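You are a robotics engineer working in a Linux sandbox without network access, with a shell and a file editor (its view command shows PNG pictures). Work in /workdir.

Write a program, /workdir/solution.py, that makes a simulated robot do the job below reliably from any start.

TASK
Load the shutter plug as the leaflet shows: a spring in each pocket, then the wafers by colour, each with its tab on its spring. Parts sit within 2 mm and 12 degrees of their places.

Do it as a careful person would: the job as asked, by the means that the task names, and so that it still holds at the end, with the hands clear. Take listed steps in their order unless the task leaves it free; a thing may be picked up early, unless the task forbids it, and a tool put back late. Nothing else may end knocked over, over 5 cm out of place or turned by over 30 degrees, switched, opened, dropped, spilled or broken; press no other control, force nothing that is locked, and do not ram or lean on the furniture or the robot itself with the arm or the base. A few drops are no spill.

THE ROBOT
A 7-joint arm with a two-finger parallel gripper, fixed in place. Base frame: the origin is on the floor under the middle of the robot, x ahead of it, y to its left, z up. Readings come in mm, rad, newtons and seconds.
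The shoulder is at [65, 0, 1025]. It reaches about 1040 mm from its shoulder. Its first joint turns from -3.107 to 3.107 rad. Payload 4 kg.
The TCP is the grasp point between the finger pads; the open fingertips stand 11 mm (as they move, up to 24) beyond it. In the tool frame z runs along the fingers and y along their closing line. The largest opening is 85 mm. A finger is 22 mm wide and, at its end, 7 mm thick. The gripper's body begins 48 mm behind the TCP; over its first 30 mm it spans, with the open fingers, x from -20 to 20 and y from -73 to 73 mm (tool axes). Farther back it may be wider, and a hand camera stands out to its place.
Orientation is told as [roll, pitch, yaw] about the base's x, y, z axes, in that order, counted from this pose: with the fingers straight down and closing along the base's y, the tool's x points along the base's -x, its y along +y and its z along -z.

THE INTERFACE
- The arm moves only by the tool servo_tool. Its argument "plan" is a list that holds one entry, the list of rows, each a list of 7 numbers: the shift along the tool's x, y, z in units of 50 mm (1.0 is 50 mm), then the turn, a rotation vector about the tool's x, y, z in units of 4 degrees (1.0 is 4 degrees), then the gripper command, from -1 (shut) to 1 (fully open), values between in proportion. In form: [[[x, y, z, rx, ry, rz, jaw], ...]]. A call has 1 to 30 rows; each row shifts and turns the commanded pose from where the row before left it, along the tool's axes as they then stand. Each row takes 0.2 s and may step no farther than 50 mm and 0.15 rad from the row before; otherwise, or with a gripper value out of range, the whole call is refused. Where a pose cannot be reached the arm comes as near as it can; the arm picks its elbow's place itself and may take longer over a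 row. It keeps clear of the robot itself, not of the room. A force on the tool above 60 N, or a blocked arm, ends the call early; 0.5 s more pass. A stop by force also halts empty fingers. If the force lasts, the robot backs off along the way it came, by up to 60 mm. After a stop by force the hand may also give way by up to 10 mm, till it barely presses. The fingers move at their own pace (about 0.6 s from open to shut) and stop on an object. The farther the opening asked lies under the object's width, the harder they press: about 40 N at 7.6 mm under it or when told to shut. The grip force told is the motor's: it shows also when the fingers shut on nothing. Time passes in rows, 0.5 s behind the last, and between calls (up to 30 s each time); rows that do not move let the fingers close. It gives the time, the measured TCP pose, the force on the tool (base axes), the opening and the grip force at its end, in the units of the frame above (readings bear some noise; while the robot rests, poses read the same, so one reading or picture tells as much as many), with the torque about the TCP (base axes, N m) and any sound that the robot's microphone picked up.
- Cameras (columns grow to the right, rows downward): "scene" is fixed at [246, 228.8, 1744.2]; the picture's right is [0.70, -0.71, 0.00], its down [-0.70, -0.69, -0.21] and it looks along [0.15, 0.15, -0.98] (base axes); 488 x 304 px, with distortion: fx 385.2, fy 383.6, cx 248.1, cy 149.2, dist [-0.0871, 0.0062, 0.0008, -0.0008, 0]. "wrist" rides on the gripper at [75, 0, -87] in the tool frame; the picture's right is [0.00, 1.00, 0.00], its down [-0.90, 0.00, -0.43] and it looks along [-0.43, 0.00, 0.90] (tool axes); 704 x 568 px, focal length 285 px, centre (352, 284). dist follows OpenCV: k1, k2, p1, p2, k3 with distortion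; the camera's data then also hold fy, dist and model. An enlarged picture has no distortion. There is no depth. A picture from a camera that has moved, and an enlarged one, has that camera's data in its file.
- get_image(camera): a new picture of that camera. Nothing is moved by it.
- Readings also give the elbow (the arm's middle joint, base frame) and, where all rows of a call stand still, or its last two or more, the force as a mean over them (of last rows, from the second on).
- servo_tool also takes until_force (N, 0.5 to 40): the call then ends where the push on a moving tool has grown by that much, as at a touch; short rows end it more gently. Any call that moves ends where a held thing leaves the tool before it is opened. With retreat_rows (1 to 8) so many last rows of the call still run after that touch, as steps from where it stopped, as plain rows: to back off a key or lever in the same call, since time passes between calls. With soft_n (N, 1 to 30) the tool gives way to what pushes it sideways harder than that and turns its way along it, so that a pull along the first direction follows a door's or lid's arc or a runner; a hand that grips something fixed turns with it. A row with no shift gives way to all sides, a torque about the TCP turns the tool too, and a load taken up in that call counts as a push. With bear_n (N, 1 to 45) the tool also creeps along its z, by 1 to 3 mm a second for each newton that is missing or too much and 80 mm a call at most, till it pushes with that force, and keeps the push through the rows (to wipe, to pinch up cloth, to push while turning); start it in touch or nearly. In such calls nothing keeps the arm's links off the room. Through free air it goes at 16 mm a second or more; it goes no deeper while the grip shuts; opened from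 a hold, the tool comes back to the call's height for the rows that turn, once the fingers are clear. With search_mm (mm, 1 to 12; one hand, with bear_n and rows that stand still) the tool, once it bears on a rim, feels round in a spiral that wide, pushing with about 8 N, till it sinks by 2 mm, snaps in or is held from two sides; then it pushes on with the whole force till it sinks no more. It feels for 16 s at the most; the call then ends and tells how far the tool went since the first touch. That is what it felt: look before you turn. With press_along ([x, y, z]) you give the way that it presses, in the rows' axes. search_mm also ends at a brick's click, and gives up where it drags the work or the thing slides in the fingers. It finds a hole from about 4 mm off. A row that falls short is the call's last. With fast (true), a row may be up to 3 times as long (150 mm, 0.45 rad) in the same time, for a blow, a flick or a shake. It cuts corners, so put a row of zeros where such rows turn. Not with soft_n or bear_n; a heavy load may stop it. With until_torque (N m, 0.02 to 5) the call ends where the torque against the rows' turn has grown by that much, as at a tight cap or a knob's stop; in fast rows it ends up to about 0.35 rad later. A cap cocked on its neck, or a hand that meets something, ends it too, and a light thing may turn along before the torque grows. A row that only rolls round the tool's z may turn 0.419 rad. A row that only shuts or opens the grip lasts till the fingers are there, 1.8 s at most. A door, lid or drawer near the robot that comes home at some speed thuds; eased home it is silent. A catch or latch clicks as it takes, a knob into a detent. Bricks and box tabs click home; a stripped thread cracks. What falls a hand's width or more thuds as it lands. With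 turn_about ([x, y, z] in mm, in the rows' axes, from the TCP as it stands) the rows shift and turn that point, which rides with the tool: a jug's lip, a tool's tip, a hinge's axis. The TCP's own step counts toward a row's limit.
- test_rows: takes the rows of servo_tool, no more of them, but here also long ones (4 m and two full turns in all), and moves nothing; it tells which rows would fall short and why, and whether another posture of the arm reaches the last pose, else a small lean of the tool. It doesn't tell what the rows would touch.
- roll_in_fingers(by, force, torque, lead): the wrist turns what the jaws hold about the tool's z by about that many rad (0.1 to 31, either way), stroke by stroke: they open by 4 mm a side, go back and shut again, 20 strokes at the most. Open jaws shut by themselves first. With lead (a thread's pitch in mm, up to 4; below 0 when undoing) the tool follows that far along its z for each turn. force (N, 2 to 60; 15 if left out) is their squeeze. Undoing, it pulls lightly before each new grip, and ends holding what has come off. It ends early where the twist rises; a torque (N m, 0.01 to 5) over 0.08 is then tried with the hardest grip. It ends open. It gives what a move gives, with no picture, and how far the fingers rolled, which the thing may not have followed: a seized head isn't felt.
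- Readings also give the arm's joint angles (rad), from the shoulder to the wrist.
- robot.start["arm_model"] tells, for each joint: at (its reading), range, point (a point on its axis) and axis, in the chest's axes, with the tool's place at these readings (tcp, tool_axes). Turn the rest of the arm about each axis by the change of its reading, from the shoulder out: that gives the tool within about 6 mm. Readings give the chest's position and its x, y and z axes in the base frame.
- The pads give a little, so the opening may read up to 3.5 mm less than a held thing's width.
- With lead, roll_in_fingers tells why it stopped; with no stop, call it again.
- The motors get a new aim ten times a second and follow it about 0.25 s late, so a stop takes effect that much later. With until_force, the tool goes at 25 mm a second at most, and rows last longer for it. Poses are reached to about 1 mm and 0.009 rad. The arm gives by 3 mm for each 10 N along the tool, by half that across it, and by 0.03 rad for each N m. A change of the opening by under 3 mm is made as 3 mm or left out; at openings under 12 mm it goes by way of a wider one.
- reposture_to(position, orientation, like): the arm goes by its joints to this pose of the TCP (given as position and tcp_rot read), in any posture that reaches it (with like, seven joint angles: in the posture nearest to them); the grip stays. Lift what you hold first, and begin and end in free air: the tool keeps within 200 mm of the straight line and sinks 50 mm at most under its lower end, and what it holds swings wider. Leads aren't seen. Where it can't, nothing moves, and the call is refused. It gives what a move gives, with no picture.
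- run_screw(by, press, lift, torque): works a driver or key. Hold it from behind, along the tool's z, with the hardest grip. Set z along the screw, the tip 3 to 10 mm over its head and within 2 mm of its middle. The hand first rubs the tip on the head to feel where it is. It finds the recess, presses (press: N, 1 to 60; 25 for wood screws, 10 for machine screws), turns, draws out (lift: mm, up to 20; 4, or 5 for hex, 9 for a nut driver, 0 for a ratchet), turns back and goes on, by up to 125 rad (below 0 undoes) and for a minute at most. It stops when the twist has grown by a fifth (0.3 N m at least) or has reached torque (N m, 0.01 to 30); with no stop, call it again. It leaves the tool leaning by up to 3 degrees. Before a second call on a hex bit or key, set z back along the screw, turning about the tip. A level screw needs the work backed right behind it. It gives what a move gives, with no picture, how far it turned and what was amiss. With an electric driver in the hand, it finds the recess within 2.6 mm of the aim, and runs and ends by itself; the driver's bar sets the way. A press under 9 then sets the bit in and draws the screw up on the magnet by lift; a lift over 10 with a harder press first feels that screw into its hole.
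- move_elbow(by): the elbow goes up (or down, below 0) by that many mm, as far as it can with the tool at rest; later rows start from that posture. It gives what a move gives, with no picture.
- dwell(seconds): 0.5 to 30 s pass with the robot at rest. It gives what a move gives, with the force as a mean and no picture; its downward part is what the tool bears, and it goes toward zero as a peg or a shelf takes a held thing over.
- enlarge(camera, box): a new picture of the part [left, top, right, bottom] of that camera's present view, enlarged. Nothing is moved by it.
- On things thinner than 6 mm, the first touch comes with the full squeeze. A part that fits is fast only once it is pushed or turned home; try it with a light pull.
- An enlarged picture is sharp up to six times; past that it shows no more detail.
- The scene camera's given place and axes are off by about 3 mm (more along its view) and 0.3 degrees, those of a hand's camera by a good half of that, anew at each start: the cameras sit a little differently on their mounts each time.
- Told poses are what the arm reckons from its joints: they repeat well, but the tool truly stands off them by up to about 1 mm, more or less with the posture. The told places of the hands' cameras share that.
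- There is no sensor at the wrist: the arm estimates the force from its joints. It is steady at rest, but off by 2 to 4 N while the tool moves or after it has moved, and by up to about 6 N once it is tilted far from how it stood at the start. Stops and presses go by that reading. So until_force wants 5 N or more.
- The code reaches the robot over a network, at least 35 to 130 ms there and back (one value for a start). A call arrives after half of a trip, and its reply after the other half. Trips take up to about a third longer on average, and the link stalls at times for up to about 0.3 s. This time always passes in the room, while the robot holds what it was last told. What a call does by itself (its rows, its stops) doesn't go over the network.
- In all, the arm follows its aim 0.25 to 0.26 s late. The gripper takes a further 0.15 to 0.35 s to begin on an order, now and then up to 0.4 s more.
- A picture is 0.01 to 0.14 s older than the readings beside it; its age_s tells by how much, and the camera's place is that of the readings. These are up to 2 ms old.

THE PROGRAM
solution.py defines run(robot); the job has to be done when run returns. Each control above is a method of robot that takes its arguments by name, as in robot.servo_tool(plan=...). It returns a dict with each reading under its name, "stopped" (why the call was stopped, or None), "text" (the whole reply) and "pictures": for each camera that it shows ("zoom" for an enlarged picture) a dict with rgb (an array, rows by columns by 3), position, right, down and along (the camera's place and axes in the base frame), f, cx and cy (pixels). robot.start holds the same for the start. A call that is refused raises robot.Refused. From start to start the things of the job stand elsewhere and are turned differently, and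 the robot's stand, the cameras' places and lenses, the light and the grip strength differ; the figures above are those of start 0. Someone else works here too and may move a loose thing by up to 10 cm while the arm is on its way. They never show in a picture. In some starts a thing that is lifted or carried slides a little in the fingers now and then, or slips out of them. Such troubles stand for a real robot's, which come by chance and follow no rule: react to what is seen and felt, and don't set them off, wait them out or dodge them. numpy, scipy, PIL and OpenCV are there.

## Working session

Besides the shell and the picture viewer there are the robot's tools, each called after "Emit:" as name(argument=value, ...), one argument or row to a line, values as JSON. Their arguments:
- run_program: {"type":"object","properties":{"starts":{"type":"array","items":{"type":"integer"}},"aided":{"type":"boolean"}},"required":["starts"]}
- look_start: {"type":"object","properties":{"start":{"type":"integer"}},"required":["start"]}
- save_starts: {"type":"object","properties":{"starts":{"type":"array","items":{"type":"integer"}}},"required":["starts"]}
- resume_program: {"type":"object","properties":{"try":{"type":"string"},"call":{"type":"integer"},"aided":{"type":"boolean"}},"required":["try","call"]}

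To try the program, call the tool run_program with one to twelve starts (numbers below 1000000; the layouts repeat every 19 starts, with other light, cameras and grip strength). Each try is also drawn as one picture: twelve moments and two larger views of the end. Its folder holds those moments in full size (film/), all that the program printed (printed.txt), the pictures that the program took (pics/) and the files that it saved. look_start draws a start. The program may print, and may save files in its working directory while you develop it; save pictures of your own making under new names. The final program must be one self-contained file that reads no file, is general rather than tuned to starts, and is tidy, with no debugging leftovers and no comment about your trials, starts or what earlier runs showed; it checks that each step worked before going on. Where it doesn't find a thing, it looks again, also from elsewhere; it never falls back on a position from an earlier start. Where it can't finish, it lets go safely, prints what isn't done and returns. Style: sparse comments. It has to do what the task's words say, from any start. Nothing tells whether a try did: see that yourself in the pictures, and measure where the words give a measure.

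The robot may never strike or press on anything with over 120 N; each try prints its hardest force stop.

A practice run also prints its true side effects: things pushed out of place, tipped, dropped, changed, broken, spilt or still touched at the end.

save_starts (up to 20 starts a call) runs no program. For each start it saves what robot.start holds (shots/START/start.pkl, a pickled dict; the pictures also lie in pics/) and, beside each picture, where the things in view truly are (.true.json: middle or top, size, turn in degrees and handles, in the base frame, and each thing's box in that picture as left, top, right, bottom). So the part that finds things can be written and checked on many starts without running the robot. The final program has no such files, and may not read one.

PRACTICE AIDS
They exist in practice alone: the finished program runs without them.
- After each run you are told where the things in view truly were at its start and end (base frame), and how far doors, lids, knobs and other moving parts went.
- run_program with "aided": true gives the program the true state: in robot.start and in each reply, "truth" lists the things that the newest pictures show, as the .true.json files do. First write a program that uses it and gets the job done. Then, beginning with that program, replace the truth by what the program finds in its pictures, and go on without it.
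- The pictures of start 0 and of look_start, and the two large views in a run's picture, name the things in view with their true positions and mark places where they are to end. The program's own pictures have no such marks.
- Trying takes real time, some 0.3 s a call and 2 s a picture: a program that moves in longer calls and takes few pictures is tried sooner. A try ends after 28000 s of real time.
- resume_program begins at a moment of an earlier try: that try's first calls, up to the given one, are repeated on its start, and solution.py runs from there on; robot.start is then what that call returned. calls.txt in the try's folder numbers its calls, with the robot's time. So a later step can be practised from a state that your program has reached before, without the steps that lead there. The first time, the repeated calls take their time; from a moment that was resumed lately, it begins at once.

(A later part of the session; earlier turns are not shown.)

Emit:
save_starts(
  starts=[340,341,342,343,344,345,346,347,348,349,350,351,352,353,354,355,356,357,358,137],
)

```text
shots/340: start.pkl, pics/000_scene.true.json, pics/000_wrist.true.json
shots/341: start.pkl, pics/000_scene.true.json, pics/000_wrist.true.json
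shots/342: start.pkl, pics/000_scene.true.json, pics/000_wrist.true.json
shots/343: start.pkl, pics/000_scene.true.json, pics/000_wrist.true.json
shots/344: start.pkl, pics/000_scene.true.json, pics/000_wrist.true.json
shots/345: start.pkl, pics/000_scene.true.json, pics/000_wrist.true.json
shots/346: start.pkl, pics/000_scene.true.json, pics/000_wrist.true.json
shots/347: start.pkl, pics/000_scene.true.json, pics/000_wrist.true.json
shots/348: start.pkl, pics/000_scene.true.json, pics/000_wrist.true.json
shots/349: start.pkl, pics/000_scene.true.json, pics/000_wrist.true.json
shots/350: start.pkl, pics/000_scene.true.json, pics/000_wrist.true.json
shots/351: start.pkl, pics/000_scene.true.json, pics/000_wrist.true.json
shots/352: start.pkl, pics/000_scene.true.json, pics/000_wrist.true.json
shots/353: start.pkl, pics/000_scene.true.json, pics/000_wrist.true.json
shots/354: start.pkl, pics/000_scene.true.json, pics/000_wrist.true.json
shots/355: start.pkl, pics/000_scene.true.json, pics/000_wrist.true.json
shots/356: start.pkl, pics/000_scene.true.json, pics/000_wrist.true.json
shots/357: start.pkl, pics/000_scene.true.json, pics/000_wrist.true.json
shots/358: start.pkl, pics/000_scene.true.json, pics/000_wrist.true.json
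shots/137: start.pkl, pics/000_scene.true.json, pics/000_wrist.true.json
```

```bash
cd /workdir && wc -l src/*.py && cat src/a_head.py
```

```text
  164 src/a_head.py
  442 src/b_see.py
  227 src/c_arm.py
  893 src/d_job.py
   19 src/x_drop.py
   30 src/x_grip.py
   17 src/x_lie.py
   35 src/x_prop.py
   17 src/x_rack.py
   46 src/x_sq.py
   55 src/x_stand.py
   10 src/x_stick.py
   31 src/x_test.py
   27 src/z_dev.py
 2013 total
"""Loads the shutter plug: six springs into the pockets, then six wafers by colour."""
from itertools import product

import cv2
import numpy as np
from scipy.ndimage import distance_transform_edt, gaussian_filter1d, map_coordinates
from scipy.optimize import least_squares
from scipy.spatial import cKDTree
from scipy.spatial.transform import Rotation as Rot

FLIP = np.diag([-1.0, 1.0, -1.0])
UP = np.array([0.0, 0.0, 1.0])
CAM_AT = np.array([75.1, 0.0, -87.9])
CAM_AXES = np.array([[0, 1, 0], [-0.9025, 0, -0.4307], [-0.4307, 0, 0.9025]]).T
TIP = 24.0


def rz(deg):
    return Rot.from_euler('z', deg, degrees=True).as_matrix()


def down(yaw, lean=0.0):
    return rz(yaw) @ FLIP @ Rot.from_euler('y', lean, degrees=True).as_matrix()


def wrap(deg):
    return (deg + 180) % 360 - 180


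def unit(v):
    return v / np.linalg.norm(v, axis=-1, keepdims=True)


def blur(img, sigma):
    return cv2.GaussianBlur(img, (0, 0), sigma)


class View:
    """A picture with its camera's place."""

    def __init__(self, pic, at, axes):
        self.rgb = pic['rgb'].astype(np.float32)
        self.grey = self.rgb.mean(2)
        self.f = np.array([pic['f'], pic.get('fy', pic['f'])])
        self.c = np.array([pic['cx'], pic['cy']]) - 0.5
        self.at, self.axes = np.asarray(at, float), axes

    def px(self, points):
        q = (np.asarray(points) - self.at) @ self.axes
        return self.c + self.f * q[..., :2] / np.maximum(q[..., 2:], 1e-3)

    def ray(self, uv):
        return self.axes @ np.append((np.asarray(uv) - self.c) / self.f, 1.0)

    def lift(self, point, z):
        """The point at height z on the line of sight through the given one."""
        return self.at + (point - self.at) * (z - self.at[2]) / (point[2] - self.at[2])

    def sample(self, points, img=None):
        uv = self.px(points).astype(np.float32)
        return cv2.remap(self.rgb if img is None else img, uv[..., 0], uv[..., 1], cv2.INTER_LINEAR,
                         borderMode=cv2.BORDER_REPLICATE)

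    def inside(self, points, margin=0):
        uv = self.px(points)
        return ((uv >= margin) & (uv < np.array(self.grey.shape[::-1]) - 1 - margin)).all(-1)


def edge_offsets(img, uv, normal, span):
    """Where brightness rises most steeply along each normal, and how steeply."""
    t = np.arange(-span, span + 0.01, 0.5)
    line = uv[:, None] + normal[:, None] * t[None, :, None]
    side = normal[:, None, ::-1] * [-1, 1]
    profile = np.mean([map_coordinates(img, (line + k * side).T[::-1], order=1, mode='nearest').T
                       for k in (-2, -1, 0, 1, 2)], axis=0)
    rise = gaussian_filter1d(profile, 2, axis=1, order=1, mode='nearest') * 2
    k, i = np.clip(rise.argmax(1), 1, len(t) - 2), np.arange(len(uv))
    a, b, c = rise[i, k - 1], rise[i, k], rise[i, k + 1]
    return t[k] + 0.5 * np.clip(0.5 * (a - c) / np.minimum(a - 2 * b + c, -1e-9), -1, 1), b


def fit_edges(view, model, x, reach, stiff=0.0, light=None):
    """Fits model(x) -> (edge points, steps toward their bright side); x[:3] is a shift.

    Returns x and the share of the points that lie on an edge.
    """
    img = np.log((view.grey if light is None else light) + 12)

    def shown(x):
        points, steps = model(x)
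        uv = view.px(points)
        return uv, unit(view.px(points + 0.02 * steps) - uv)

    x = np.array(x, float)
    if reach:
        gy, gx = (np.clip(g, -0.04, 0.04) for g in np.gradient(blur(img, 2.5)))
        uv, normal = shown(x)
        shifts = np.mgrid[-reach:reach + 1:3, -reach:reach + 1:3].reshape(2, -1).T
        u, v = np.clip(uv.round().astype(int) + shifts[:, None], 0, np.array(img.shape[::-1]) - 1).T
        best = shifts[(gx[v, u].T @ normal[:, 0] + gy[v, u].T @ normal[:, 1]).argmax()]
        depth = (model(x)[0].mean(0) - view.at) @ view.axes[:, 2]
        x[:3] += view.axes[:, :2] @ (best / view.f) * depth
    start = x.copy()
    for span in (9, 5, 3):
        uv, normal = shown(x)
        off, rise = edge_offsets(img, uv, normal, span)
        seen = (rise > 0.015) & view.inside(model(x)[0], 3)
        if seen.sum() < 12:
            return x, 0.0
        goal = uv + normal * off[:, None]
        misfit = lambda x: ((view.px(model(x)[0]) - goal) * normal).sum(1)[seen]
        x = least_squares(lambda x: np.append(misfit(x), stiff * (x - start)), x, loss='cauchy', f_scale=0.7).x
    return x, float((abs(misfit(x)) < 1.2).sum() / len(seen))


def find_mount(pic):
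    """The hand camera's true place in the tool frame, from the side faces of the shut fingers."""
    rows = []
    for s in (-1, 1):
        rows += [(s * 5.7, z, -s, 0) for z in np.arange(-11, 6, 0.5)]
        rows += [(s * 5.7, z, s, 0) for z in np.arange(14, 20, 0.5)]
        rows += [(s * y, -13.35, 0, 1) for y in np.arange(1.6, 5.3, 0.2)]
        rows += [(s * y, 20.7, 0, 1) for y in np.arange(0.02, 0.5, 0.025)]
    rows = np.array(rows)
    points, steps = np.insert(rows[:, :2], 0, 11, axis=1), np.insert(rows[:, 2:], 0, 0, axis=1)
    model = lambda x: (points * [1, 1 + x[3] / 5.7, 1] + x[:3], steps)
    view = View(pic, CAM_AT, CAM_AXES)
    x, share = max((fit_edges(view, model, [-d / 2, 0, d, 0], 90) for d in range(-6, 7, 3)), key=lambda fit: fit[1])
    return CAM_AT - x[:3], share


PITCH, PLUG_R, POCKET_Y, AXIS_HEIGHT, SPRING_TOP = 6.5, 11.0, 7.8, 36.0, 10.2


def side_of(slot):
    return 1 if slot % 2 == 0 else -1


def slot_edges(slots, pockets):
    """Rims of these slots and pockets in the plug's frame: x from the blue end, y to the first pocket."""
    rows = []
    for slot in slots:
        x, s = (slot - 2.5) * PITCH, side_of(slot)
        for y in np.arange(-5.5, 5.3, 0.5):
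            rows.append((x - s * 1.3, s * y, -s, 0))
            if abs(y) > 3.9:
                rows.append((x + s * 1.3, s * y, s, 0))
        rows += [(x + d, -s * 6.05, 0, -s) for d in (-0.7, -0.35, 0, 0.35, 0.7)]
    for slot in pockets:
        x, s = (slot - 2.5) * PITCH, side_of(slot)
        for a in np.radians(np.arange(-130, 131, 10)):
            rows.append((x + 2.3 * np.sin(a), s * (POCKET_Y + 2.3 * np.cos(a)), np.sin(a), s * np.cos(a)))
    x, y, nx, ny = np.array(rows).T
    z = np.sqrt(PLUG_R ** 2 - y ** 2)
    return np.stack([x, y, z], 1), np.stack([nx, ny, -ny * y / z], 1)


def fit_plug(view, centre, yaw, reach, slots=range(6), pockets=range(6), stiff=0.0):
    points, steps = slot_edges(slots, pockets)
    facing = (unit(points * [0, 1, 1]) * unit((view.at - centre) @ rz(yaw))).sum(1) > 0.3
    points, steps = points[facing], steps[facing]
    x, share = fit_edges(view, lambda x: (points @ rz(x[3]).T + x[:3], steps @ rz(x[3]).T), [*centre, yaw], reach,
                         stiff * np.array([0, 0, 1, 1]))
    return x[:3], x[3], share
```

```bash
cd /workdir && sed -n 1,330p src/d_job.py
```

```text
CODE = ('copper', 'brass', 'steel', 'steel', 'copper', 'brass')
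SPRING_ORDER = (0, 2, 4, 1, 3, 5)
BENCH, HIGH_LOOK, TILE_LOOK, CLOSE_LOOK = 740.0, 390.0, 250.0, 190.0
WAFER_SEAT, WAFER_GRIP, OVERHANG, PLATE = 13.0, 9, 9.0, np.array([55, 31.5])
AJAR, LEAN, CORNER = 14.0, 68.2, np.array([-11.0, 0, TIP])
TILES = ((-100, 20), (-260, 20), (-260, -100), (-100, -100), (-100, -170), (60, -170), (60, -90), (-260, -170),
         (60, 20), (-400, 20), (-400, -100), (-260, 130), (220, -90), (220, 20), (220, -170), (-100, 130), (60, 130),
         (220, 130), (380, -130), (380, 0))


def tiles_round(x, y):
    return sorted(TILES, key=lambda tile: np.hypot(tile[0] - x, tile[1] - y))


def lean_for(point):
    """How far the hand has to lean outward to reach a point on the bench."""
    for lean in (0, 10, 20):
        R = down(azimuth(point) + 180, lean)
        if stretch(point - R @ [-8, 0, TIP + 15], R) < REACH + 4:
            return lean
    return 30


class Unfinished(Exception):
    """The job cannot go on."""


class Job:
    def __init__(self, robot):
        self.robot, self.arm = robot, Arm(robot)
        self.bench, self.wood, self.rack, self.metals, self.askew = BENCH, None, None, {}, []
        self.empty, self.felt, self.open, self.seated = list(range(6)), set(), list(range(6)), set()
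        self.held, self.missed, self.misses = np.array([0, 0, TIP + 4]), None, 0
        self.chance = np.random.default_rng(0)
        self.search_for(glints, 10, TILES)

    def place(self, x, y, z):
        return self.plug + rz(self.yaw) @ [x, y, z]

    def move(self, point, offset, yaw, lean=0.0):
        """Takes a point of the tool over everything on the bench to the given place."""
        leaning = lean or self.arm.R[2, 2] > -0.99
        self.arm.go(point - down(yaw, lean) @ offset, yaw, lean, self.bench + (130 if leaning else 100))

    def look_down(self, point, height, yaw, width=118, aside=(0, 0)):
        camera = np.append(point[:2], self.bench + height) + down(yaw)[:, :2] @ aside
        tool, out = camera - down(yaw) @ self.arm.mount, rz(self.yaw)[:, 1]
        tool += max(NEAREST - (tool - SHOULDER) @ out, 0) * out
        self.move(within_reach(tool, down(yaw)), np.zeros(3), yaw)
        return self.arm.look(point if width else None, width)

    def overview(self, x=0, y=70):
        tag('over')  #D
        view = self.look_down(self.place(x, y, 0), HIGH_LOOK, self.yaw - 90, None)
        return view, Map(view, self.place(0, 0, -AXIS_HEIGHT), self.yaw, (420, 260), 1.5)

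    def find_plug(self):
        arm, scene = self.arm, self.robot.get_image(camera='scene')['pictures']['scene']
        middle = scene['position'] + scene['along'] * (BENCH - scene['position'][2]) / scene['along'][2]
        middle[2] = BENCH + 300
        heading = azimuth(middle)
        arm.unwind()
        arm.jaw = -1.0
        for x, y in ((70, 0), (120, 60), (120, -60), (-100, 0), (0, 200), (0, -200)):
            arm.go(within_reach(middle + rz(heading) @ [x, y, 0], FLIP), heading - 180)
            if arm.jaw < 0:
                mount, share = find_mount(arm.zoom([11, 0, 3], 118))
                log('mount', mount, share)  #D
                if share < 0.9:
                    continue
                arm.mount = mount
                arm.grip(85)
            for ring in blue_spots(arm.look(), BENCH)[:4]:
                view = arm.look(ring)
                self.plug, self.yaw, share = fit_plug(view, *rough_plug(view, ring), 12)
                log('plug', self.plug, self.yaw, share)  #D
                if share > 0.6:
                    self.neutral = plug_grey(view, self.plug, self.yaw)
                    return
        raise Unfinished('the plug was not found')

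    def measure_plug(self, yaw, reach=45):
        """Fits the plug from close by, with the hand turned as it will work there."""
        fits = []
        self.move(self.place(0, 0, 40), [10, 0, TIP], yaw)
        for height in (36, 24):
            self.arm.go(self.place(0, 0, height) - self.arm.R @ [10, 0, TIP])
            tag('plug')  #D
            view = self.arm.look(self.place(0, 0, 10))
            fits.append(fit_plug(view, self.plug, self.yaw, reach, self.open))
            log('fit', fits[-1])  #D
        fits = [fit for fit in fits if fit[2] > 0.55]
        if not fits:
            raise Missed('the plug is not where it was')
        self.plug, self.yaw = np.mean([fit[0] for fit in fits], axis=0), np.mean([fit[1] for fit in fits])
        self.bench = self.plug[2] - AXIS_HEIGHT

    def follow_plug(self, view):
        plug, _, share = fit_plug(view, self.plug, self.yaw, 0, self.open, self.open, 20.0)
        log('follow', (plug - self.plug) @ rz(self.yaw), share)  #D
        if share > 0.55:
            self.plug[:2] = plug[:2]

    def get_bearings(self):
        self.find_plug()
        self.measure_plug(self.yaw)
        _, flat = self.overview()
        self.wood = Wood(flat.rgb[flat.away(self.place(0, -60, 0)) < 130], self.neutral)
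        self.leaflet_room = room_map(flat, leaflet_area(flat, self.wood))
        self.front = front_edge(flat)
        self.cradle, self.ledge = self.plug.copy(), self.place(-PLATE[0], 0, 8 - AXIS_HEIGHT)
        log('front', self.front)  #D

    def on_bench(self, point):
        return (point - self.plug) @ rz(self.yaw)[:, 1] > self.front + 8 and self.leaflet_room(point)[0] > 0

    def can_work(self, point, yaw):
        """Whether the hand, turned so, keeps clear of the leaflet and of the end of its last joint's range."""
        return self.leaflet_room(point + 100 * down(yaw)[:, 0])[0] > -25 and abs(wrap(yaw - azimuth(point))) > 7

    def search_for(self, sign, apart, tiles):
        """Begins the search for a new kind of part."""
        self.sign, self.apart, self.tiles, self.rounds = sign, apart, list(tiles), 0
        self.spots, self.awkward, self.dismissed = [], [], []

    def survey(self, point):
        """Notes the places round a point that may hold a part of the kind that is being loaded."""
        tag('tile')  #D
        view = self.look_down(point, TILE_LOOK, self.yaw - 90, 264)
        for spot in spots_in(view, self.bench, self.wood, self.sign, self.apart):
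            log('spot', (spot - self.plug) @ rz(self.yaw))  #D
            known = any(np.linalg.norm((spot - other)[:2]) < 10 for other in self.spots + self.awkward + self.dismissed)
            if not known and self.on_bench(spot) and not self.on_cradle(view.lift(spot, self.plug[2] + 8)):
                self.spots.append(spot)

    def survey_on(self, what):
        """Surveys the next part of the bench; when all were seen it begins anew, from other places."""
        if self.tiles:
            point = self.place(*self.tiles.pop(0), -AXIS_HEIGHT)
            if self.leaflet_room(point)[0] > -60:
                self.survey(point)
            return
        self.rounds += 1
        if self.rounds > 3:
            raise Unfinished(f'no {what} was found')
        self.tiles = [(x + 30 * self.rounds, y - 20 * self.rounds) for x, y in TILES]
        self.dismissed, self.rack = [], None

    def on_cradle(self, points):
        return (abs((points - self.place(6.5, 0, 0)) @ rz(self.yaw)[:, :2]) < [35.5, 18]).all(-1)

    def sight_spring(self, spot):
        """Finds a spring from above: (view, point, yaw, floor), or None."""
        self.arm.jaw = jaw_for(AJAR)
        floor = np.append(spot[:2], self.bench)
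        tag('sight')  #D
        view = self.look_down(floor, CLOSE_LOOK, self.yaw - 90)
        found = spring_at(view, floor, 11, self.wood)
        if found is None:
            return None
        point, yaw = found
        if self.wood.other(Map(view, point, 0, 12, 0.4)).mean() > 0.45:
            tag('sight2')  #D
            aside = self.look_down(point, CLOSE_LOOK, self.yaw - 90, aside=(0, 35))
            again = spring_at(aside, np.append(point[:2], self.bench), 11, self.wood)
            if again:
                rise = height_of(view, point, aside, again[0]) - point[2]
                log('rise', rise)  #D
                if 4 < rise < 45:
                    return view, view.lift(point, point[2] + rise), yaw, self.bench + rise
        return view, point, yaw, self.bench

    def best_grip(self, view, point, floor, grips):
        """Of the grips (yaw, the part's x in the tool, half the hand's width), the one with most room, and that room."""
        flat = Map(view, np.append(point[:2], floor), 0, 40, 0.25)
        things = self.on_cradle(flat.points)
        if floor == self.bench:
            things |= flat.wider_than(self.wood.other(flat), 6)
        for spot in self.spots + self.awkward:
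            things |= (flat.away(spot) < 4) & (np.linalg.norm((spot - point)[:2]) > 7)
        room = room_map(flat, things & (flat.away(point) > 3))
        rated = []
        for yaw, x, half in grips:
            hand = np.array([(u - x, v, 0) for u in range(-11, 12, 2) for v in np.linspace(-half, half, 15)])
            if self.can_work(point - x * down(yaw)[:, 0], yaw):
                rated.append((min(room(point + hand @ down(yaw).T).min(), 4), (yaw, x, half)))
        if not rated:
            raise Missed('the leaflet is in the way')
        return max(rated, key=lambda r: r[0] - 0.004 * abs(wrap(r[1][0] - self.yaw)) - 0.02 * abs(r[1][1])
                   + 0.4 * r[1][2])

    def free_place(self):
        """A clear place on the bench, and a yaw at which the hand can lean over there."""
        _, flat = self.overview(0, -20)
        things = flat.wider_than(self.wood.other(flat), 8) | (self.wood.metal(flat) > 0.8)
        for spot in self.spots + self.awkward:
            things |= flat.away(spot) < 4
        room = room_map(flat, things | ~flat.seen)
        hand = np.array([(u, v, 0) for u in range(-170, 21, 10) for v in (-20, 0, 20)])
        places = [(self.place(x, y, -AXIS_HEIGHT), self.yaw + turn) for x in range(-160, 161, 20)
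                  for y in np.arange(min(self.front + 45, -70), -50, 10) for turn in (0, 180)]

        def merit(place):
            point, R = place[0], down(place[1], LEAN)
            x, y, _ = (point - self.plug) @ rz(self.yaw)
            return (min(room(point + hand @ down(place[1]).T).min(), 30) + 0.2 * min(y - self.front, 75)
                    - 0.03 * np.hypot(x, y + 90) - 10 * max(stretch(point - R @ CORNER, R) - REACH + 5, 0))

        return max(places, key=merit)

    def check_hold(self, width, slack=0.8):
        if abs(self.arm.gap - width) > slack:
            raise Missed('the fingers do not hold the part')

    def take_standing(self, view, top, floor, lean=0.0):
        """Takes up a standing spring by its top; gives its foot's place in the tool."""
        arm, foot = self.arm, top - SPRING_TOP * UP
        yaws = azimuth(top) + np.arange(165, 196, 3) if lean else self.yaw + np.arange(0, 360, 3)
        room, (yaw, _, _) = self.best_grip(view, top, floor, [(yaw, 7.5, 15) for yaw in yaws])
        log('grip', room, yaw, lean)  #D
        back = 4 if room < 2.5 else 0
        offset = np.array([np.clip(8.5 - room, 7.5, 9.3) + back, 0, TIP + 6.5 - SPRING_TOP])
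        up = -down(yaw, lean)[:, 2]
        self.move(top + 20 * up, offset, yaw, lean)
        arm.align(offset, top + 16 * up)
        if not arm.lower(6, 10):
            raise Missed('something is in the way of the fingers')
        if back:
            arm.shift(back, 0, 0)
        held = self.held = arm.R.T @ (foot - arm.p) * [1, 0, 1]
        arm.grip(0)
        log('held', held, arm.gap)  #D
        self.check_hold(4.0)
        arm.shift(0, 0, -15, 5, 0)
        return held

    def set_down(self, place, held, yaw, lean=0.0, over=True):
        """Sets what is held on the bench, with the tool's point held at that place, and lets go."""
        arm, R = self.arm, down(yaw, lean)
        if over:
            self.move(place + 35 * UP, held, yaw, lean * (lean < 40))
        arm.go(place + 25 * UP - R @ held, yaw, lean)
        arm.go(place + 6 * UP - R @ held)
        tag('down'); arm.look(arm.at(held), 160)  #D
        arm.touch(np.round(-2.2 * R[2]), 30)
        log('set down', arm.at(held) - place)  #D
        if lean > 40:
            arm.shift(2, 0, -1)
            arm.grip(arm.gap - 1.5)
            arm.grip(arm.gap + 1.6)
        arm.grip(arm.gap + 10)
        arm.shift(0, 0, -25, 5)

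    def lay_out(self, view, middle, yaw, floor, size, place, heading):
        """Moves a lying part of size (length, width) to a place, with its length along the hand's heading."""
        arm = self.arm
        grips = [(yaw + 90 * k, x * (size[k % 2] / 2 + 9), size[1 - k % 2] / 2 + 17)
                 for k in range(4) for x in (0, 0.4, -0.4, 0.75, -0.75)]
        room, (turn, x, half) = self.best_grip(view, middle, floor, grips)
        log('flat grip', room, turn - yaw, x, half)  #D
        width = 2 * half - 34
        held = self.held = np.array([x, 0, TIP])
        arm.jaw = jaw_for(max(width + 8, AJAR))
        under = np.append(middle[:2], floor)
        self.move(under + 18 * UP, held, turn)
        arm.align(held, under + 12 * UP)
        if not arm.lower(7):
            raise Missed('something is in the way of the fingers')
        arm.touch((0, 0, 2), 12)
        tag('flat'); arm.look(arm.at(held), 160)  #D
        arm.grip(max(width - 5, 0))
        log('flat held', arm.gap, arm.at(held) - under)  #D
        self.check_hold(width, 1.8)
        arm.shift(0, 0, -10, 3, 0)
        self.set_down(place, held, heading + turn - yaw)

    def take_by_corner(self, point, heading, width):
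        """Grips a lying part with the hand leaning far over, the fingers' lower corners at a point of the bench."""
        arm = self.arm
        arm.jaw = jaw_for(max(width + 8, AJAR))
        self.move(point + 25 * UP, CORNER, heading, LEAN)
        arm.align(CORNER, point + 12 * UP)
        arm.shift(-8, 0, 3)
        tag('corner'); arm.look(point, 118)  #D
        arm.touch((-2, 0, 1), 12)
        log('corner', (arm.at(CORNER) - point) @ down(heading))  #D
        tag('corner'); arm.look(point, 118)  #D
        arm.grip(max(width - 5, 0))
        tag('corner'); arm.look(point, 118)  #D
        log('corner held', arm.gap)  #D
        self.check_hold(width, 1.8)
        arm.shift(25, 0, -10, 4)

    def set_right(self, spot):
        """Stands a lying, raised or far spring on a clear part of the bench."""
        self.arm.unwind()
        place, heading = self.free_place()
        log('free', (place - self.plug) @ rz(self.yaw), heading)  #D
        found = self.sight_spring(spot)
        if found is None:
            return
        view, point, yaw, floor = found
        if yaw is None:
            lean = lean_for(point)
            self.set_down(place, self.take_standing(view, point, floor, lean), self.arm.yaw(), lean)
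        else:
            self.lay_out(view, point, yaw, floor, (11, 4), place, heading)
        self.spots.insert(0, place)
        found = yaw is not None and self.sight_spring(place)
        if not found or found[2] is None:
            return
        heading += (found[2] - heading + 90) % 180 - 90
        middle, R = np.append(found[1][:2], self.bench), down(heading, LEAN)
        self.take_by_corner(middle - 0.8 * down(heading)[:, 0], heading, 4)
        foot = CORNER + R.T @ (6.3 * down(heading)[:, 0] + 2 * UP)
        self.set_down(place, foot, heading, -13, False)

    def fetch_spring(self, wanted):
        """Takes up a spring; those that stand on the bench within easy reach come first."""
        while True:
            if self.spots:
                spot = self.spots.pop(0)
                found = self.sight_spring(spot)
                if found:
                    view, point, yaw, floor = found
                    if yaw is None and floor == self.bench and not lean_for(point):
                        return self.take_standing(view, point, floor)
                    if all(np.linalg.norm(point - other) > 4 for other in self.awkward):
```

```bash
cd /workdir && sed -n 330,620p src/d_job.py
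```

```text
                    if all(np.linalg.norm(point - other) > 4 for other in self.awkward):
                        self.awkward.append(point)
            elif self.awkward and (len(self.awkward) >= wanted or not self.tiles):
                self.set_right(self.awkward.pop(0))
            else:
                self.survey_on('further spring')

    def seat_spring(self, slot, held):
        """Lowers the spring just outside its pocket, draws it in against the pocket's wall and lets it down."""
        arm, side = self.arm, side_of(slot)
        goal = lambda: self.place((slot - 2.5) * PITCH, side * (POCKET_Y + 1.4), 13.9)
        self.move(goal() + 14 * UP, held, self.yaw)
        self.check_hold(4.0)
        tag('held')  #D
        self.follow_plug(arm.look(self.place(0, 0, 10), 130))
        for along in (0, 0.6, -0.6, 1.2, -1.2):
            arm.align(held + [along, 0, 0], goal())
            log('slot', slot, along, (arm.at(held) - self.plug) @ rz(self.yaw))  #D
            if arm.lower(6):
                arm.shift(0, -2 * side, 0)
                log('drawn', (arm.at(held) - self.plug) @ rz(self.yaw))  #D
                if side * (arm.at(held) - self.plug) @ rz(self.yaw)[:, 1] > POCKET_Y - 0.1:
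                    arm.shift(0, -side, 0)
                if arm.lower(3) or arm.at(held)[2] < self.plug[2] + 5.8:
                    log('release', (arm.at(held) - self.plug) @ rz(self.yaw), arm.reply['contact_force'])  #D
                    arm.grip(AJAR)
                    arm.shift(0, 0, -20, 5, 0)
                    return
            log('blocked at', (arm.at(held) - self.plug) @ rz(self.yaw))  #D
            tag('sblock'); arm.look(self.place(0, 0, 10), 130)  #D
            arm.shift(0, 0, -round(goal()[2] - arm.at(held)[2] + 2))
            self.check_hold(4.0)
        raise Missed('the spring does not go into its pocket')

    def inspect(self, yaw):
        """Looks straight down on the plug, which may have slid in its cradle; gives the picture, its place and yaw."""
        self.arm.jaw = jaw_for(AJAR)
        for width in (160, 264, 160):
            view = self.look_down(self.place(-3, 0, 9), CLOSE_LOOK, yaw, width)
            slid = slid_by(view, self.plug, self.yaw)
            if slid is None:
                continue
            plug, turn, share = max((fit_plug(view, self.place(slid, y, 0), self.yaw, 0, self.open, stiff=20.0)
                                     for y in np.arange(-1.8, 1.9, 0.6)), key=lambda fit: fit[2])
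            log('slid', slid, (plug - self.plug) @ rz(self.yaw), share)  #D
            self.plug = self.place(slid * (abs(slid) > 0.7), 0, 0)
            if width == 160:
                return (view, plug, turn) if share > 0.4 else (view, self.plug, self.yaw)
        raise Missed('the plug is not seen clearly')

    def reseat_spring(self, slot):
        """Feels for a spring that stands out of its pocket and, if there is one, puts it in anew."""
        arm, offset = self.arm, np.array([7.5, 0, TIP])
        mouth = self.place((slot - 2.5) * PITCH, side_of(slot) * POCKET_Y, PLUG_R + 0.7)
        arm.jaw = jaw_for(AJAR)
        self.move(mouth + 16 * UP, offset, self.yaw)
        arm.align(offset, mouth + 12 * UP)
        arm.lower(6, 3, 3)
        self.held = offset + [0, 0, 7]
        arm.grip(0)
        arm.shift(0, 0, -15, 5, 0)
        log('perched', slot, arm.gap)  #D
        if arm.gap > 2:
            self.seat_spring(slot, self.held)
        else:
            self.felt.add(slot)

    def clear_spring(self, view, ignore):
        """Takes away a spring that lies on the plug or its cradle; False if there is none."""
        arm = self.arm
        middle, yaw, score = coil_at(view, self.place(3, 0, 4), 36, self.wood, ignore)
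        log('stray', (middle - self.plug) @ rz(self.yaw), yaw, score)  #D
        if score < 0.06 or not self.on_cradle(middle):
            return False
        line = np.linspace(-5.5, 5.5, 12)[:, None] * rz(yaw)[:, 0]
        floors = self.cradle_height(middle + line)
        line += view.lift(middle, self.bench + np.median(floors) + 2)
        line[:, 2] += (floors - np.median(floors)).clip(0)
        body = (line[:, None] + 2 * np.vstack([rz(yaw).T[1:], -rz(yaw).T[1:]])).reshape(-1, 3)
        things = Map(view, middle, 0, 45, 1.0).points.reshape(-1, 3)
        things[:, 2] = self.bench + self.cradle_height(things)
        grips = []
        for turn, x in product(range(0, 360, 90), range(-12, 13)):
            depth, tips, width = self.grip_from_above(things, body, yaw + turn, x, True)
            merit = min(depth, 4) - abs(x) / 8 - width / 5 + self.chance.uniform(0, 0.2 * self.misses)
            grips.append((merit, tips, width, yaw + turn))
        _, tips, width, yaw = max(grips, key=lambda grip: grip[0])
        log('stray grip', _, (tips - self.plug) @ rz(self.yaw), width, yaw)  #D
        place, heading = self.free_place()
        self.reach_round(body, tips, width, yaw)
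        arm.grip(max(width - 5, 0))
        log('stray held', arm.gap)  #D
        self.check_hold(width, 1.8)
        arm.shift(0, 0, -15, 3, 0)
        self.set_down(place, self.held, heading)
        self.spots.insert(0, place)
        return True

    def next_spring(self):
        """Loads one more spring; False when all are in."""
        tag('check')  #D
        view, plug, yaw = self.inspect(self.yaw)
        states = pocket_states(view, plug, yaw, self.open)
        empty = self.empty = [slot for slot in SPRING_ORDER if states.get(slot) == 'empty']
        perched = [slot for slot in SPRING_ORDER if states.get(slot) == 'perched' and slot not in self.felt]
        if not perched and not empty:
            return False
        loaded = [(slot, POCKET_Y, 7.5) for slot in range(6) if states.get(slot, 'filled') == 'filled']
        loaded += [(slot, y, 12) for slot in self.seated for y in (-4, 0, 4)]
        if self.clear_spring(view, [plug + rz(yaw) @ [(k - 2.5) * PITCH, side_of(k) * y, z] for k, y, z in loaded]):
            return True
        if perched:
            self.reseat_spring(perched[0])
        else:
            self.felt.discard(empty[0])
            self.seat_spring(empty[0], self.fetch_spring(len(empty)))
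        return True

    def repeat(self, step):
        """Repeats a step till it finds nothing left to do."""
        self.misses = 0
        while self.misses < 14 and self.arm.reply['t'] < 6000:
            try:
                if self.missed is not None:
                    self.recover()
                if not step():
                    return
            except (Missed, ValueError, self.robot.Refused) as miss:
                print('Trying again:', miss)
                if not isinstance(miss, Missed): traceback.print_exc(file=sys.stdout)  #D
                log('MISSED', miss, self.arm.p, self.arm.gap, self.arm.reply['joint angles'])  #D
                self.misses += 1
                if self.missed is None:
                    self.missed = self.arm.p
        raise Unfinished('too many attempts failed')

    def let_go(self):
        """Backs off and puts down what is still held."""
        arm = self.arm
        arm.read(arm.reply, sync=True)
        arm.rise(arm.p[2] + 25)
        tag('missed'); arm.look(arm.at([5, 0, 35]), 200)  #D
        if arm.gap > 1 and arm.reply['grasp_force'] > 5:
            self.missed, heading = self.free_place()
            self.set_down(self.missed, self.held, heading)

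    def recover(self):
        """Frees the hand after a miss and looks for what may have fallen there."""
        self.let_go()
        self.arm.unwind()
        self.dismissed, self.rack = [], None
        if self.wood:
            self.survey(self.missed)
            self.spots.sort(key=lambda spot: np.linalg.norm((spot - self.missed)[:2]))
        self.missed = None

    def find_rack(self):
        self.arm.jaw, self.metals = 1.0, {}
        for x, y in ((80, 40), (120, 130), (80, -60), (-120, 40)):
            view, _ = self.overview(x, y)
            self.rack = find_rack(view, self.place(80, -40, RACK_HEIGHT - AXIS_HEIGHT), self.wood)
            log('rack', self.rack)  #D
            if self.rack:
                centre, yaw = self.rack
                self.rack = centre, self.yaw + (yaw - self.yaw + 90) % 180 - 90
                return
        raise Unfinished('the wafer rack was not found')

    def racked_wafer(self, metal):
        """(top, direction of the tab) of a wafer of this metal in the rack, or None; one that is askew is set aside."""
        if self.rack is None:
            self.find_rack()
        self.arm.jaw = jaw_for(AJAR)
        for k in sorted(range(6), key=lambda k: self.metals.get(k) != metal):
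            if self.metals.get(k, metal) != metal:
                continue
            centre, yaw = self.rack
            along = [(k - 2.5) * RACK_PITCH, 0, WAFER_TOP - RACK_HEIGHT]
            top = centre + rz(yaw) @ along
            tag('wafer')  #D
            found = wafer_from_above(self.look_down(top, CLOSE_LOOK, yaw - 90), top, yaw)
            log('wafer', k, found)  #D
            self.metals[k] = found and found[3]
            if found:
                top, yaw, tab = found[:3]
                self.rack = top - rz(yaw) @ along, yaw
                if self.metals[k] == metal:
                    self.metals[k] = None
                    if tab and all(np.linalg.norm(top - other) > 3 for other in self.askew):
                        return top, tab * rz(yaw)[:, 1]
                    return self.pull_wafer(top, yaw)

    def cradle_height(self, points):
        """How high the cradle, the plug and its wafers stand over the bench at these places."""
        x, y, _ = np.moveaxis((points - self.cradle) @ rz(self.yaw), -1, 0)
        along, y = (points - self.plug) @ rz(self.yaw)[:, 0], abs(y)
        barrel = lambda radius: (y < radius) * (AXIS_HEIGHT + np.sqrt(np.maximum(radius ** 2 - y ** 2, 0)))
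        plate = 8 * (abs(x) < PLATE[0]) * (y < PLATE[1])
        bolts = 12.5 * (np.hypot(abs(x) - 46, y - 22.5) < 5.3)
        walls = AXIS_HEIGHT * (abs(x - 2.2) < 20) * (y < 17.5)
        fork = 41 * (abs(x - 30) < 9) * (y < 11.5)
        wafers = (AXIS_HEIGHT + WAFER_SEAT) * np.isin(np.round(along / PITCH + 2.5), list(self.seated)) * (y < 6)
        return np.maximum.reduce([plate, bolts, walls, fork, wafers, barrel(PLUG_R) * (abs(along) < 23),
                                  barrel(13.3) * (abs(along + 26) < 3.5)])

    def sight_wafer(self, near, reach, metals, over=0):
        """Finds a loose wafer of one of these metals from three sides: (things round it, body, axes), or None."""
        self.arm.jaw = jaw_for(AJAR)
        tag('three', 3)  #D
        views = [self.look_down(near, CLOSE_LOOK, self.yaw - 90, 190, aside) for aside in ((0, 0), (85, 85), (85, -85))]
        seen = Outlines(views, near, self.bench, self.wood)
        for _ in range(3):
            seeds = seen.seeds(reach)
            seeds = seeds[seeds[:, 2] > over]
            if len(seeds) < 20:
                break
            middle, turn, share = seen.fit(seeds)
            body = WAFER @ turn.T + middle
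            log('pose', (middle - self.plug) @ rz(self.yaw) + [0, 0, 36], turn[2], share, len(seeds), metal_of(seen.colour(middle, turn), self.neutral))  #D
            if share < 0.72:
                break
            tops, others = self.things_round(seen, body)
            floors = tops[cKDTree(tops[:, :2]).query(body[:, :2], 21)[1], 2]
            under_ring = ((body - self.plug) @ rz(self.yaw)[:, 0] < -17) & (body[:, 2] < self.plug[2] - 13)
            sunk = ((floors.min(1) > body[:, 2] + 3) & ~(under_ring & self.on_cradle(body))).mean() > 0.12
            sure = share > 0.9 or middle[2] < self.bench + 22
            log('sunk', sunk, sure)  #D
            if sure and not sunk and metal_of(seen.colour(middle, turn), self.neutral) in metals:
                # A wafer that seems to lie a little under its support lies on it.
                under = np.median(floors[:, 0]) + 1 - middle[2]
                return np.vstack([tops, others]), body + under * (0 < under < 4) * UP, turn
            seen.erase(body)

    def things_round(self, seen, body):
        """Points round a wafer: on the tops of bench, cradle and racks, and on other wafers."""
        flat = Map(seen.views[0], np.append(body.mean(0)[:2], self.bench + RACK_HEIGHT), 0, 45, 1.0)
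        beside = lambda points: (abs((points - self.cradle) @ rz(self.yaw)[:, :2]) > PLATE + 4).any(-1)
        racks = flat.wider_than(flat.closed(flat.wider_than(self.wood.other(flat), 8), 16), 12) & beside(flat.points)
        tops, others = flat.points.copy(), seen.others(body)
        tops[..., 2] = self.bench + np.where(racks, RACK_HEIGHT, self.cradle_height(tops))
        return tops.reshape(-1, 3), others[beside(others)]

    def grip_from_above(self, things, body, yaw, x, faces):
        """Plans a grip from above with the part's middle at the tool's x: (depth, place of the tips, width)."""
        R = down(yaw)
        origin = body.mean(0) - x * R[:, 0]
        between = abs((body - origin) @ R[:, 0]) < 11
        if between.mean() < 0.3 or not self.can_work(origin, yaw):
            return -99, origin, 0
        body = body[between]
        across = (body - origin) @ R[:, 1]
        origin, width = origin + (across.max() + across.min()) / 2 * R[:, 1], np.ptp(across)
        along, out = abs((things - origin) @ R[:, :2]).T
        swept = (along < 12.5) & (out > min(width, 14) / 2 - 1)
        # Above its tip a finger grows thicker.
        out = out - max(width + 6, AJAR) / 2
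        clear = things[:, 2] - np.where(out < 8.5, 0, 1.8 * out - 12)
        tips = max(clear[swept].max(initial=self.bench), body[:, 2].min(), body[:, 2].max() - 12)
        sides = [body] if faces else [body[across < across.min() + 1], body[across > across.max() - 1]]
        return min(side[:, 2].max() for side in sides) - tips, np.append(origin[:2], tips), width

    def reach_round(self, body, tips, width, yaw):
        """Brings the open fingers down on both sides of a loose part, as far as they can go."""
        arm, over = self.arm, np.append(tips[:2], body[:, 2].max() + 4)
        arm.jaw = jaw_for(max(width + 6, AJAR))
        self.move(over + 6 * UP, [0, 0, TIP], yaw)
        arm.align([0, 0, TIP], over)
        arm.touch((0, 0, 2), over[2] - tips[2] + 4, False)
        tag('flat'); arm.look(body.mean(0), 160)  #D
        x, _, z = ((body - arm.p) @ arm.R).T
        self.held = np.array([(x.max() + x.min()) / 2, 0, max(z.max(), TIP)])

    def best_wafer_grip(self, things, body, turn):
        """(depth, place of the tips, width, yaw, what is pinched: 0 its sides, 1 its ends, 2 its faces) of the best grip."""
        grips = []
        for axis, square, x in product(range(3), (-90, 90), range(-12, 13, 2)):
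            if abs(turn[2, axis]) < 0.75:
                yaw = bearing(turn[:, axis]) + square
                depth, tips, width = self.grip_from_above(things, body, yaw, x, axis == 2)
                merit = (3 * np.clip(depth - 1.2, -9, 0) + min(depth, 8) / 4 + (0, -2, 1)[axis]
                         + turn[:, 1] @ down(yaw)[:, 0] / 2 - abs(x + 2) / 8 + self.chance.uniform(0, 0.1 * self.misses))
                grips.append((merit, depth, tips, width, yaw, axis))
        return max(grips, key=lambda grip: grip[0])[1:]

    def drag_wafer(self, things, body):
        """Draws a wafer away from what keeps the fingers from it, with the shut fingertips pressed on it."""
        arm, top = self.arm, body[body[:, 2] > body[:, 2].max() - 3].mean(0)
        walls = cKDTree(things[things[:, 2] > top[2], :2])
        room = lambda points, most: min(walls.query(points[:, :2])[0].min(), most)
        pad = np.array([(u, v, 0) for u in range(-11, 12, 2) for v in range(-7, 8, 2)])
        plans = []
```

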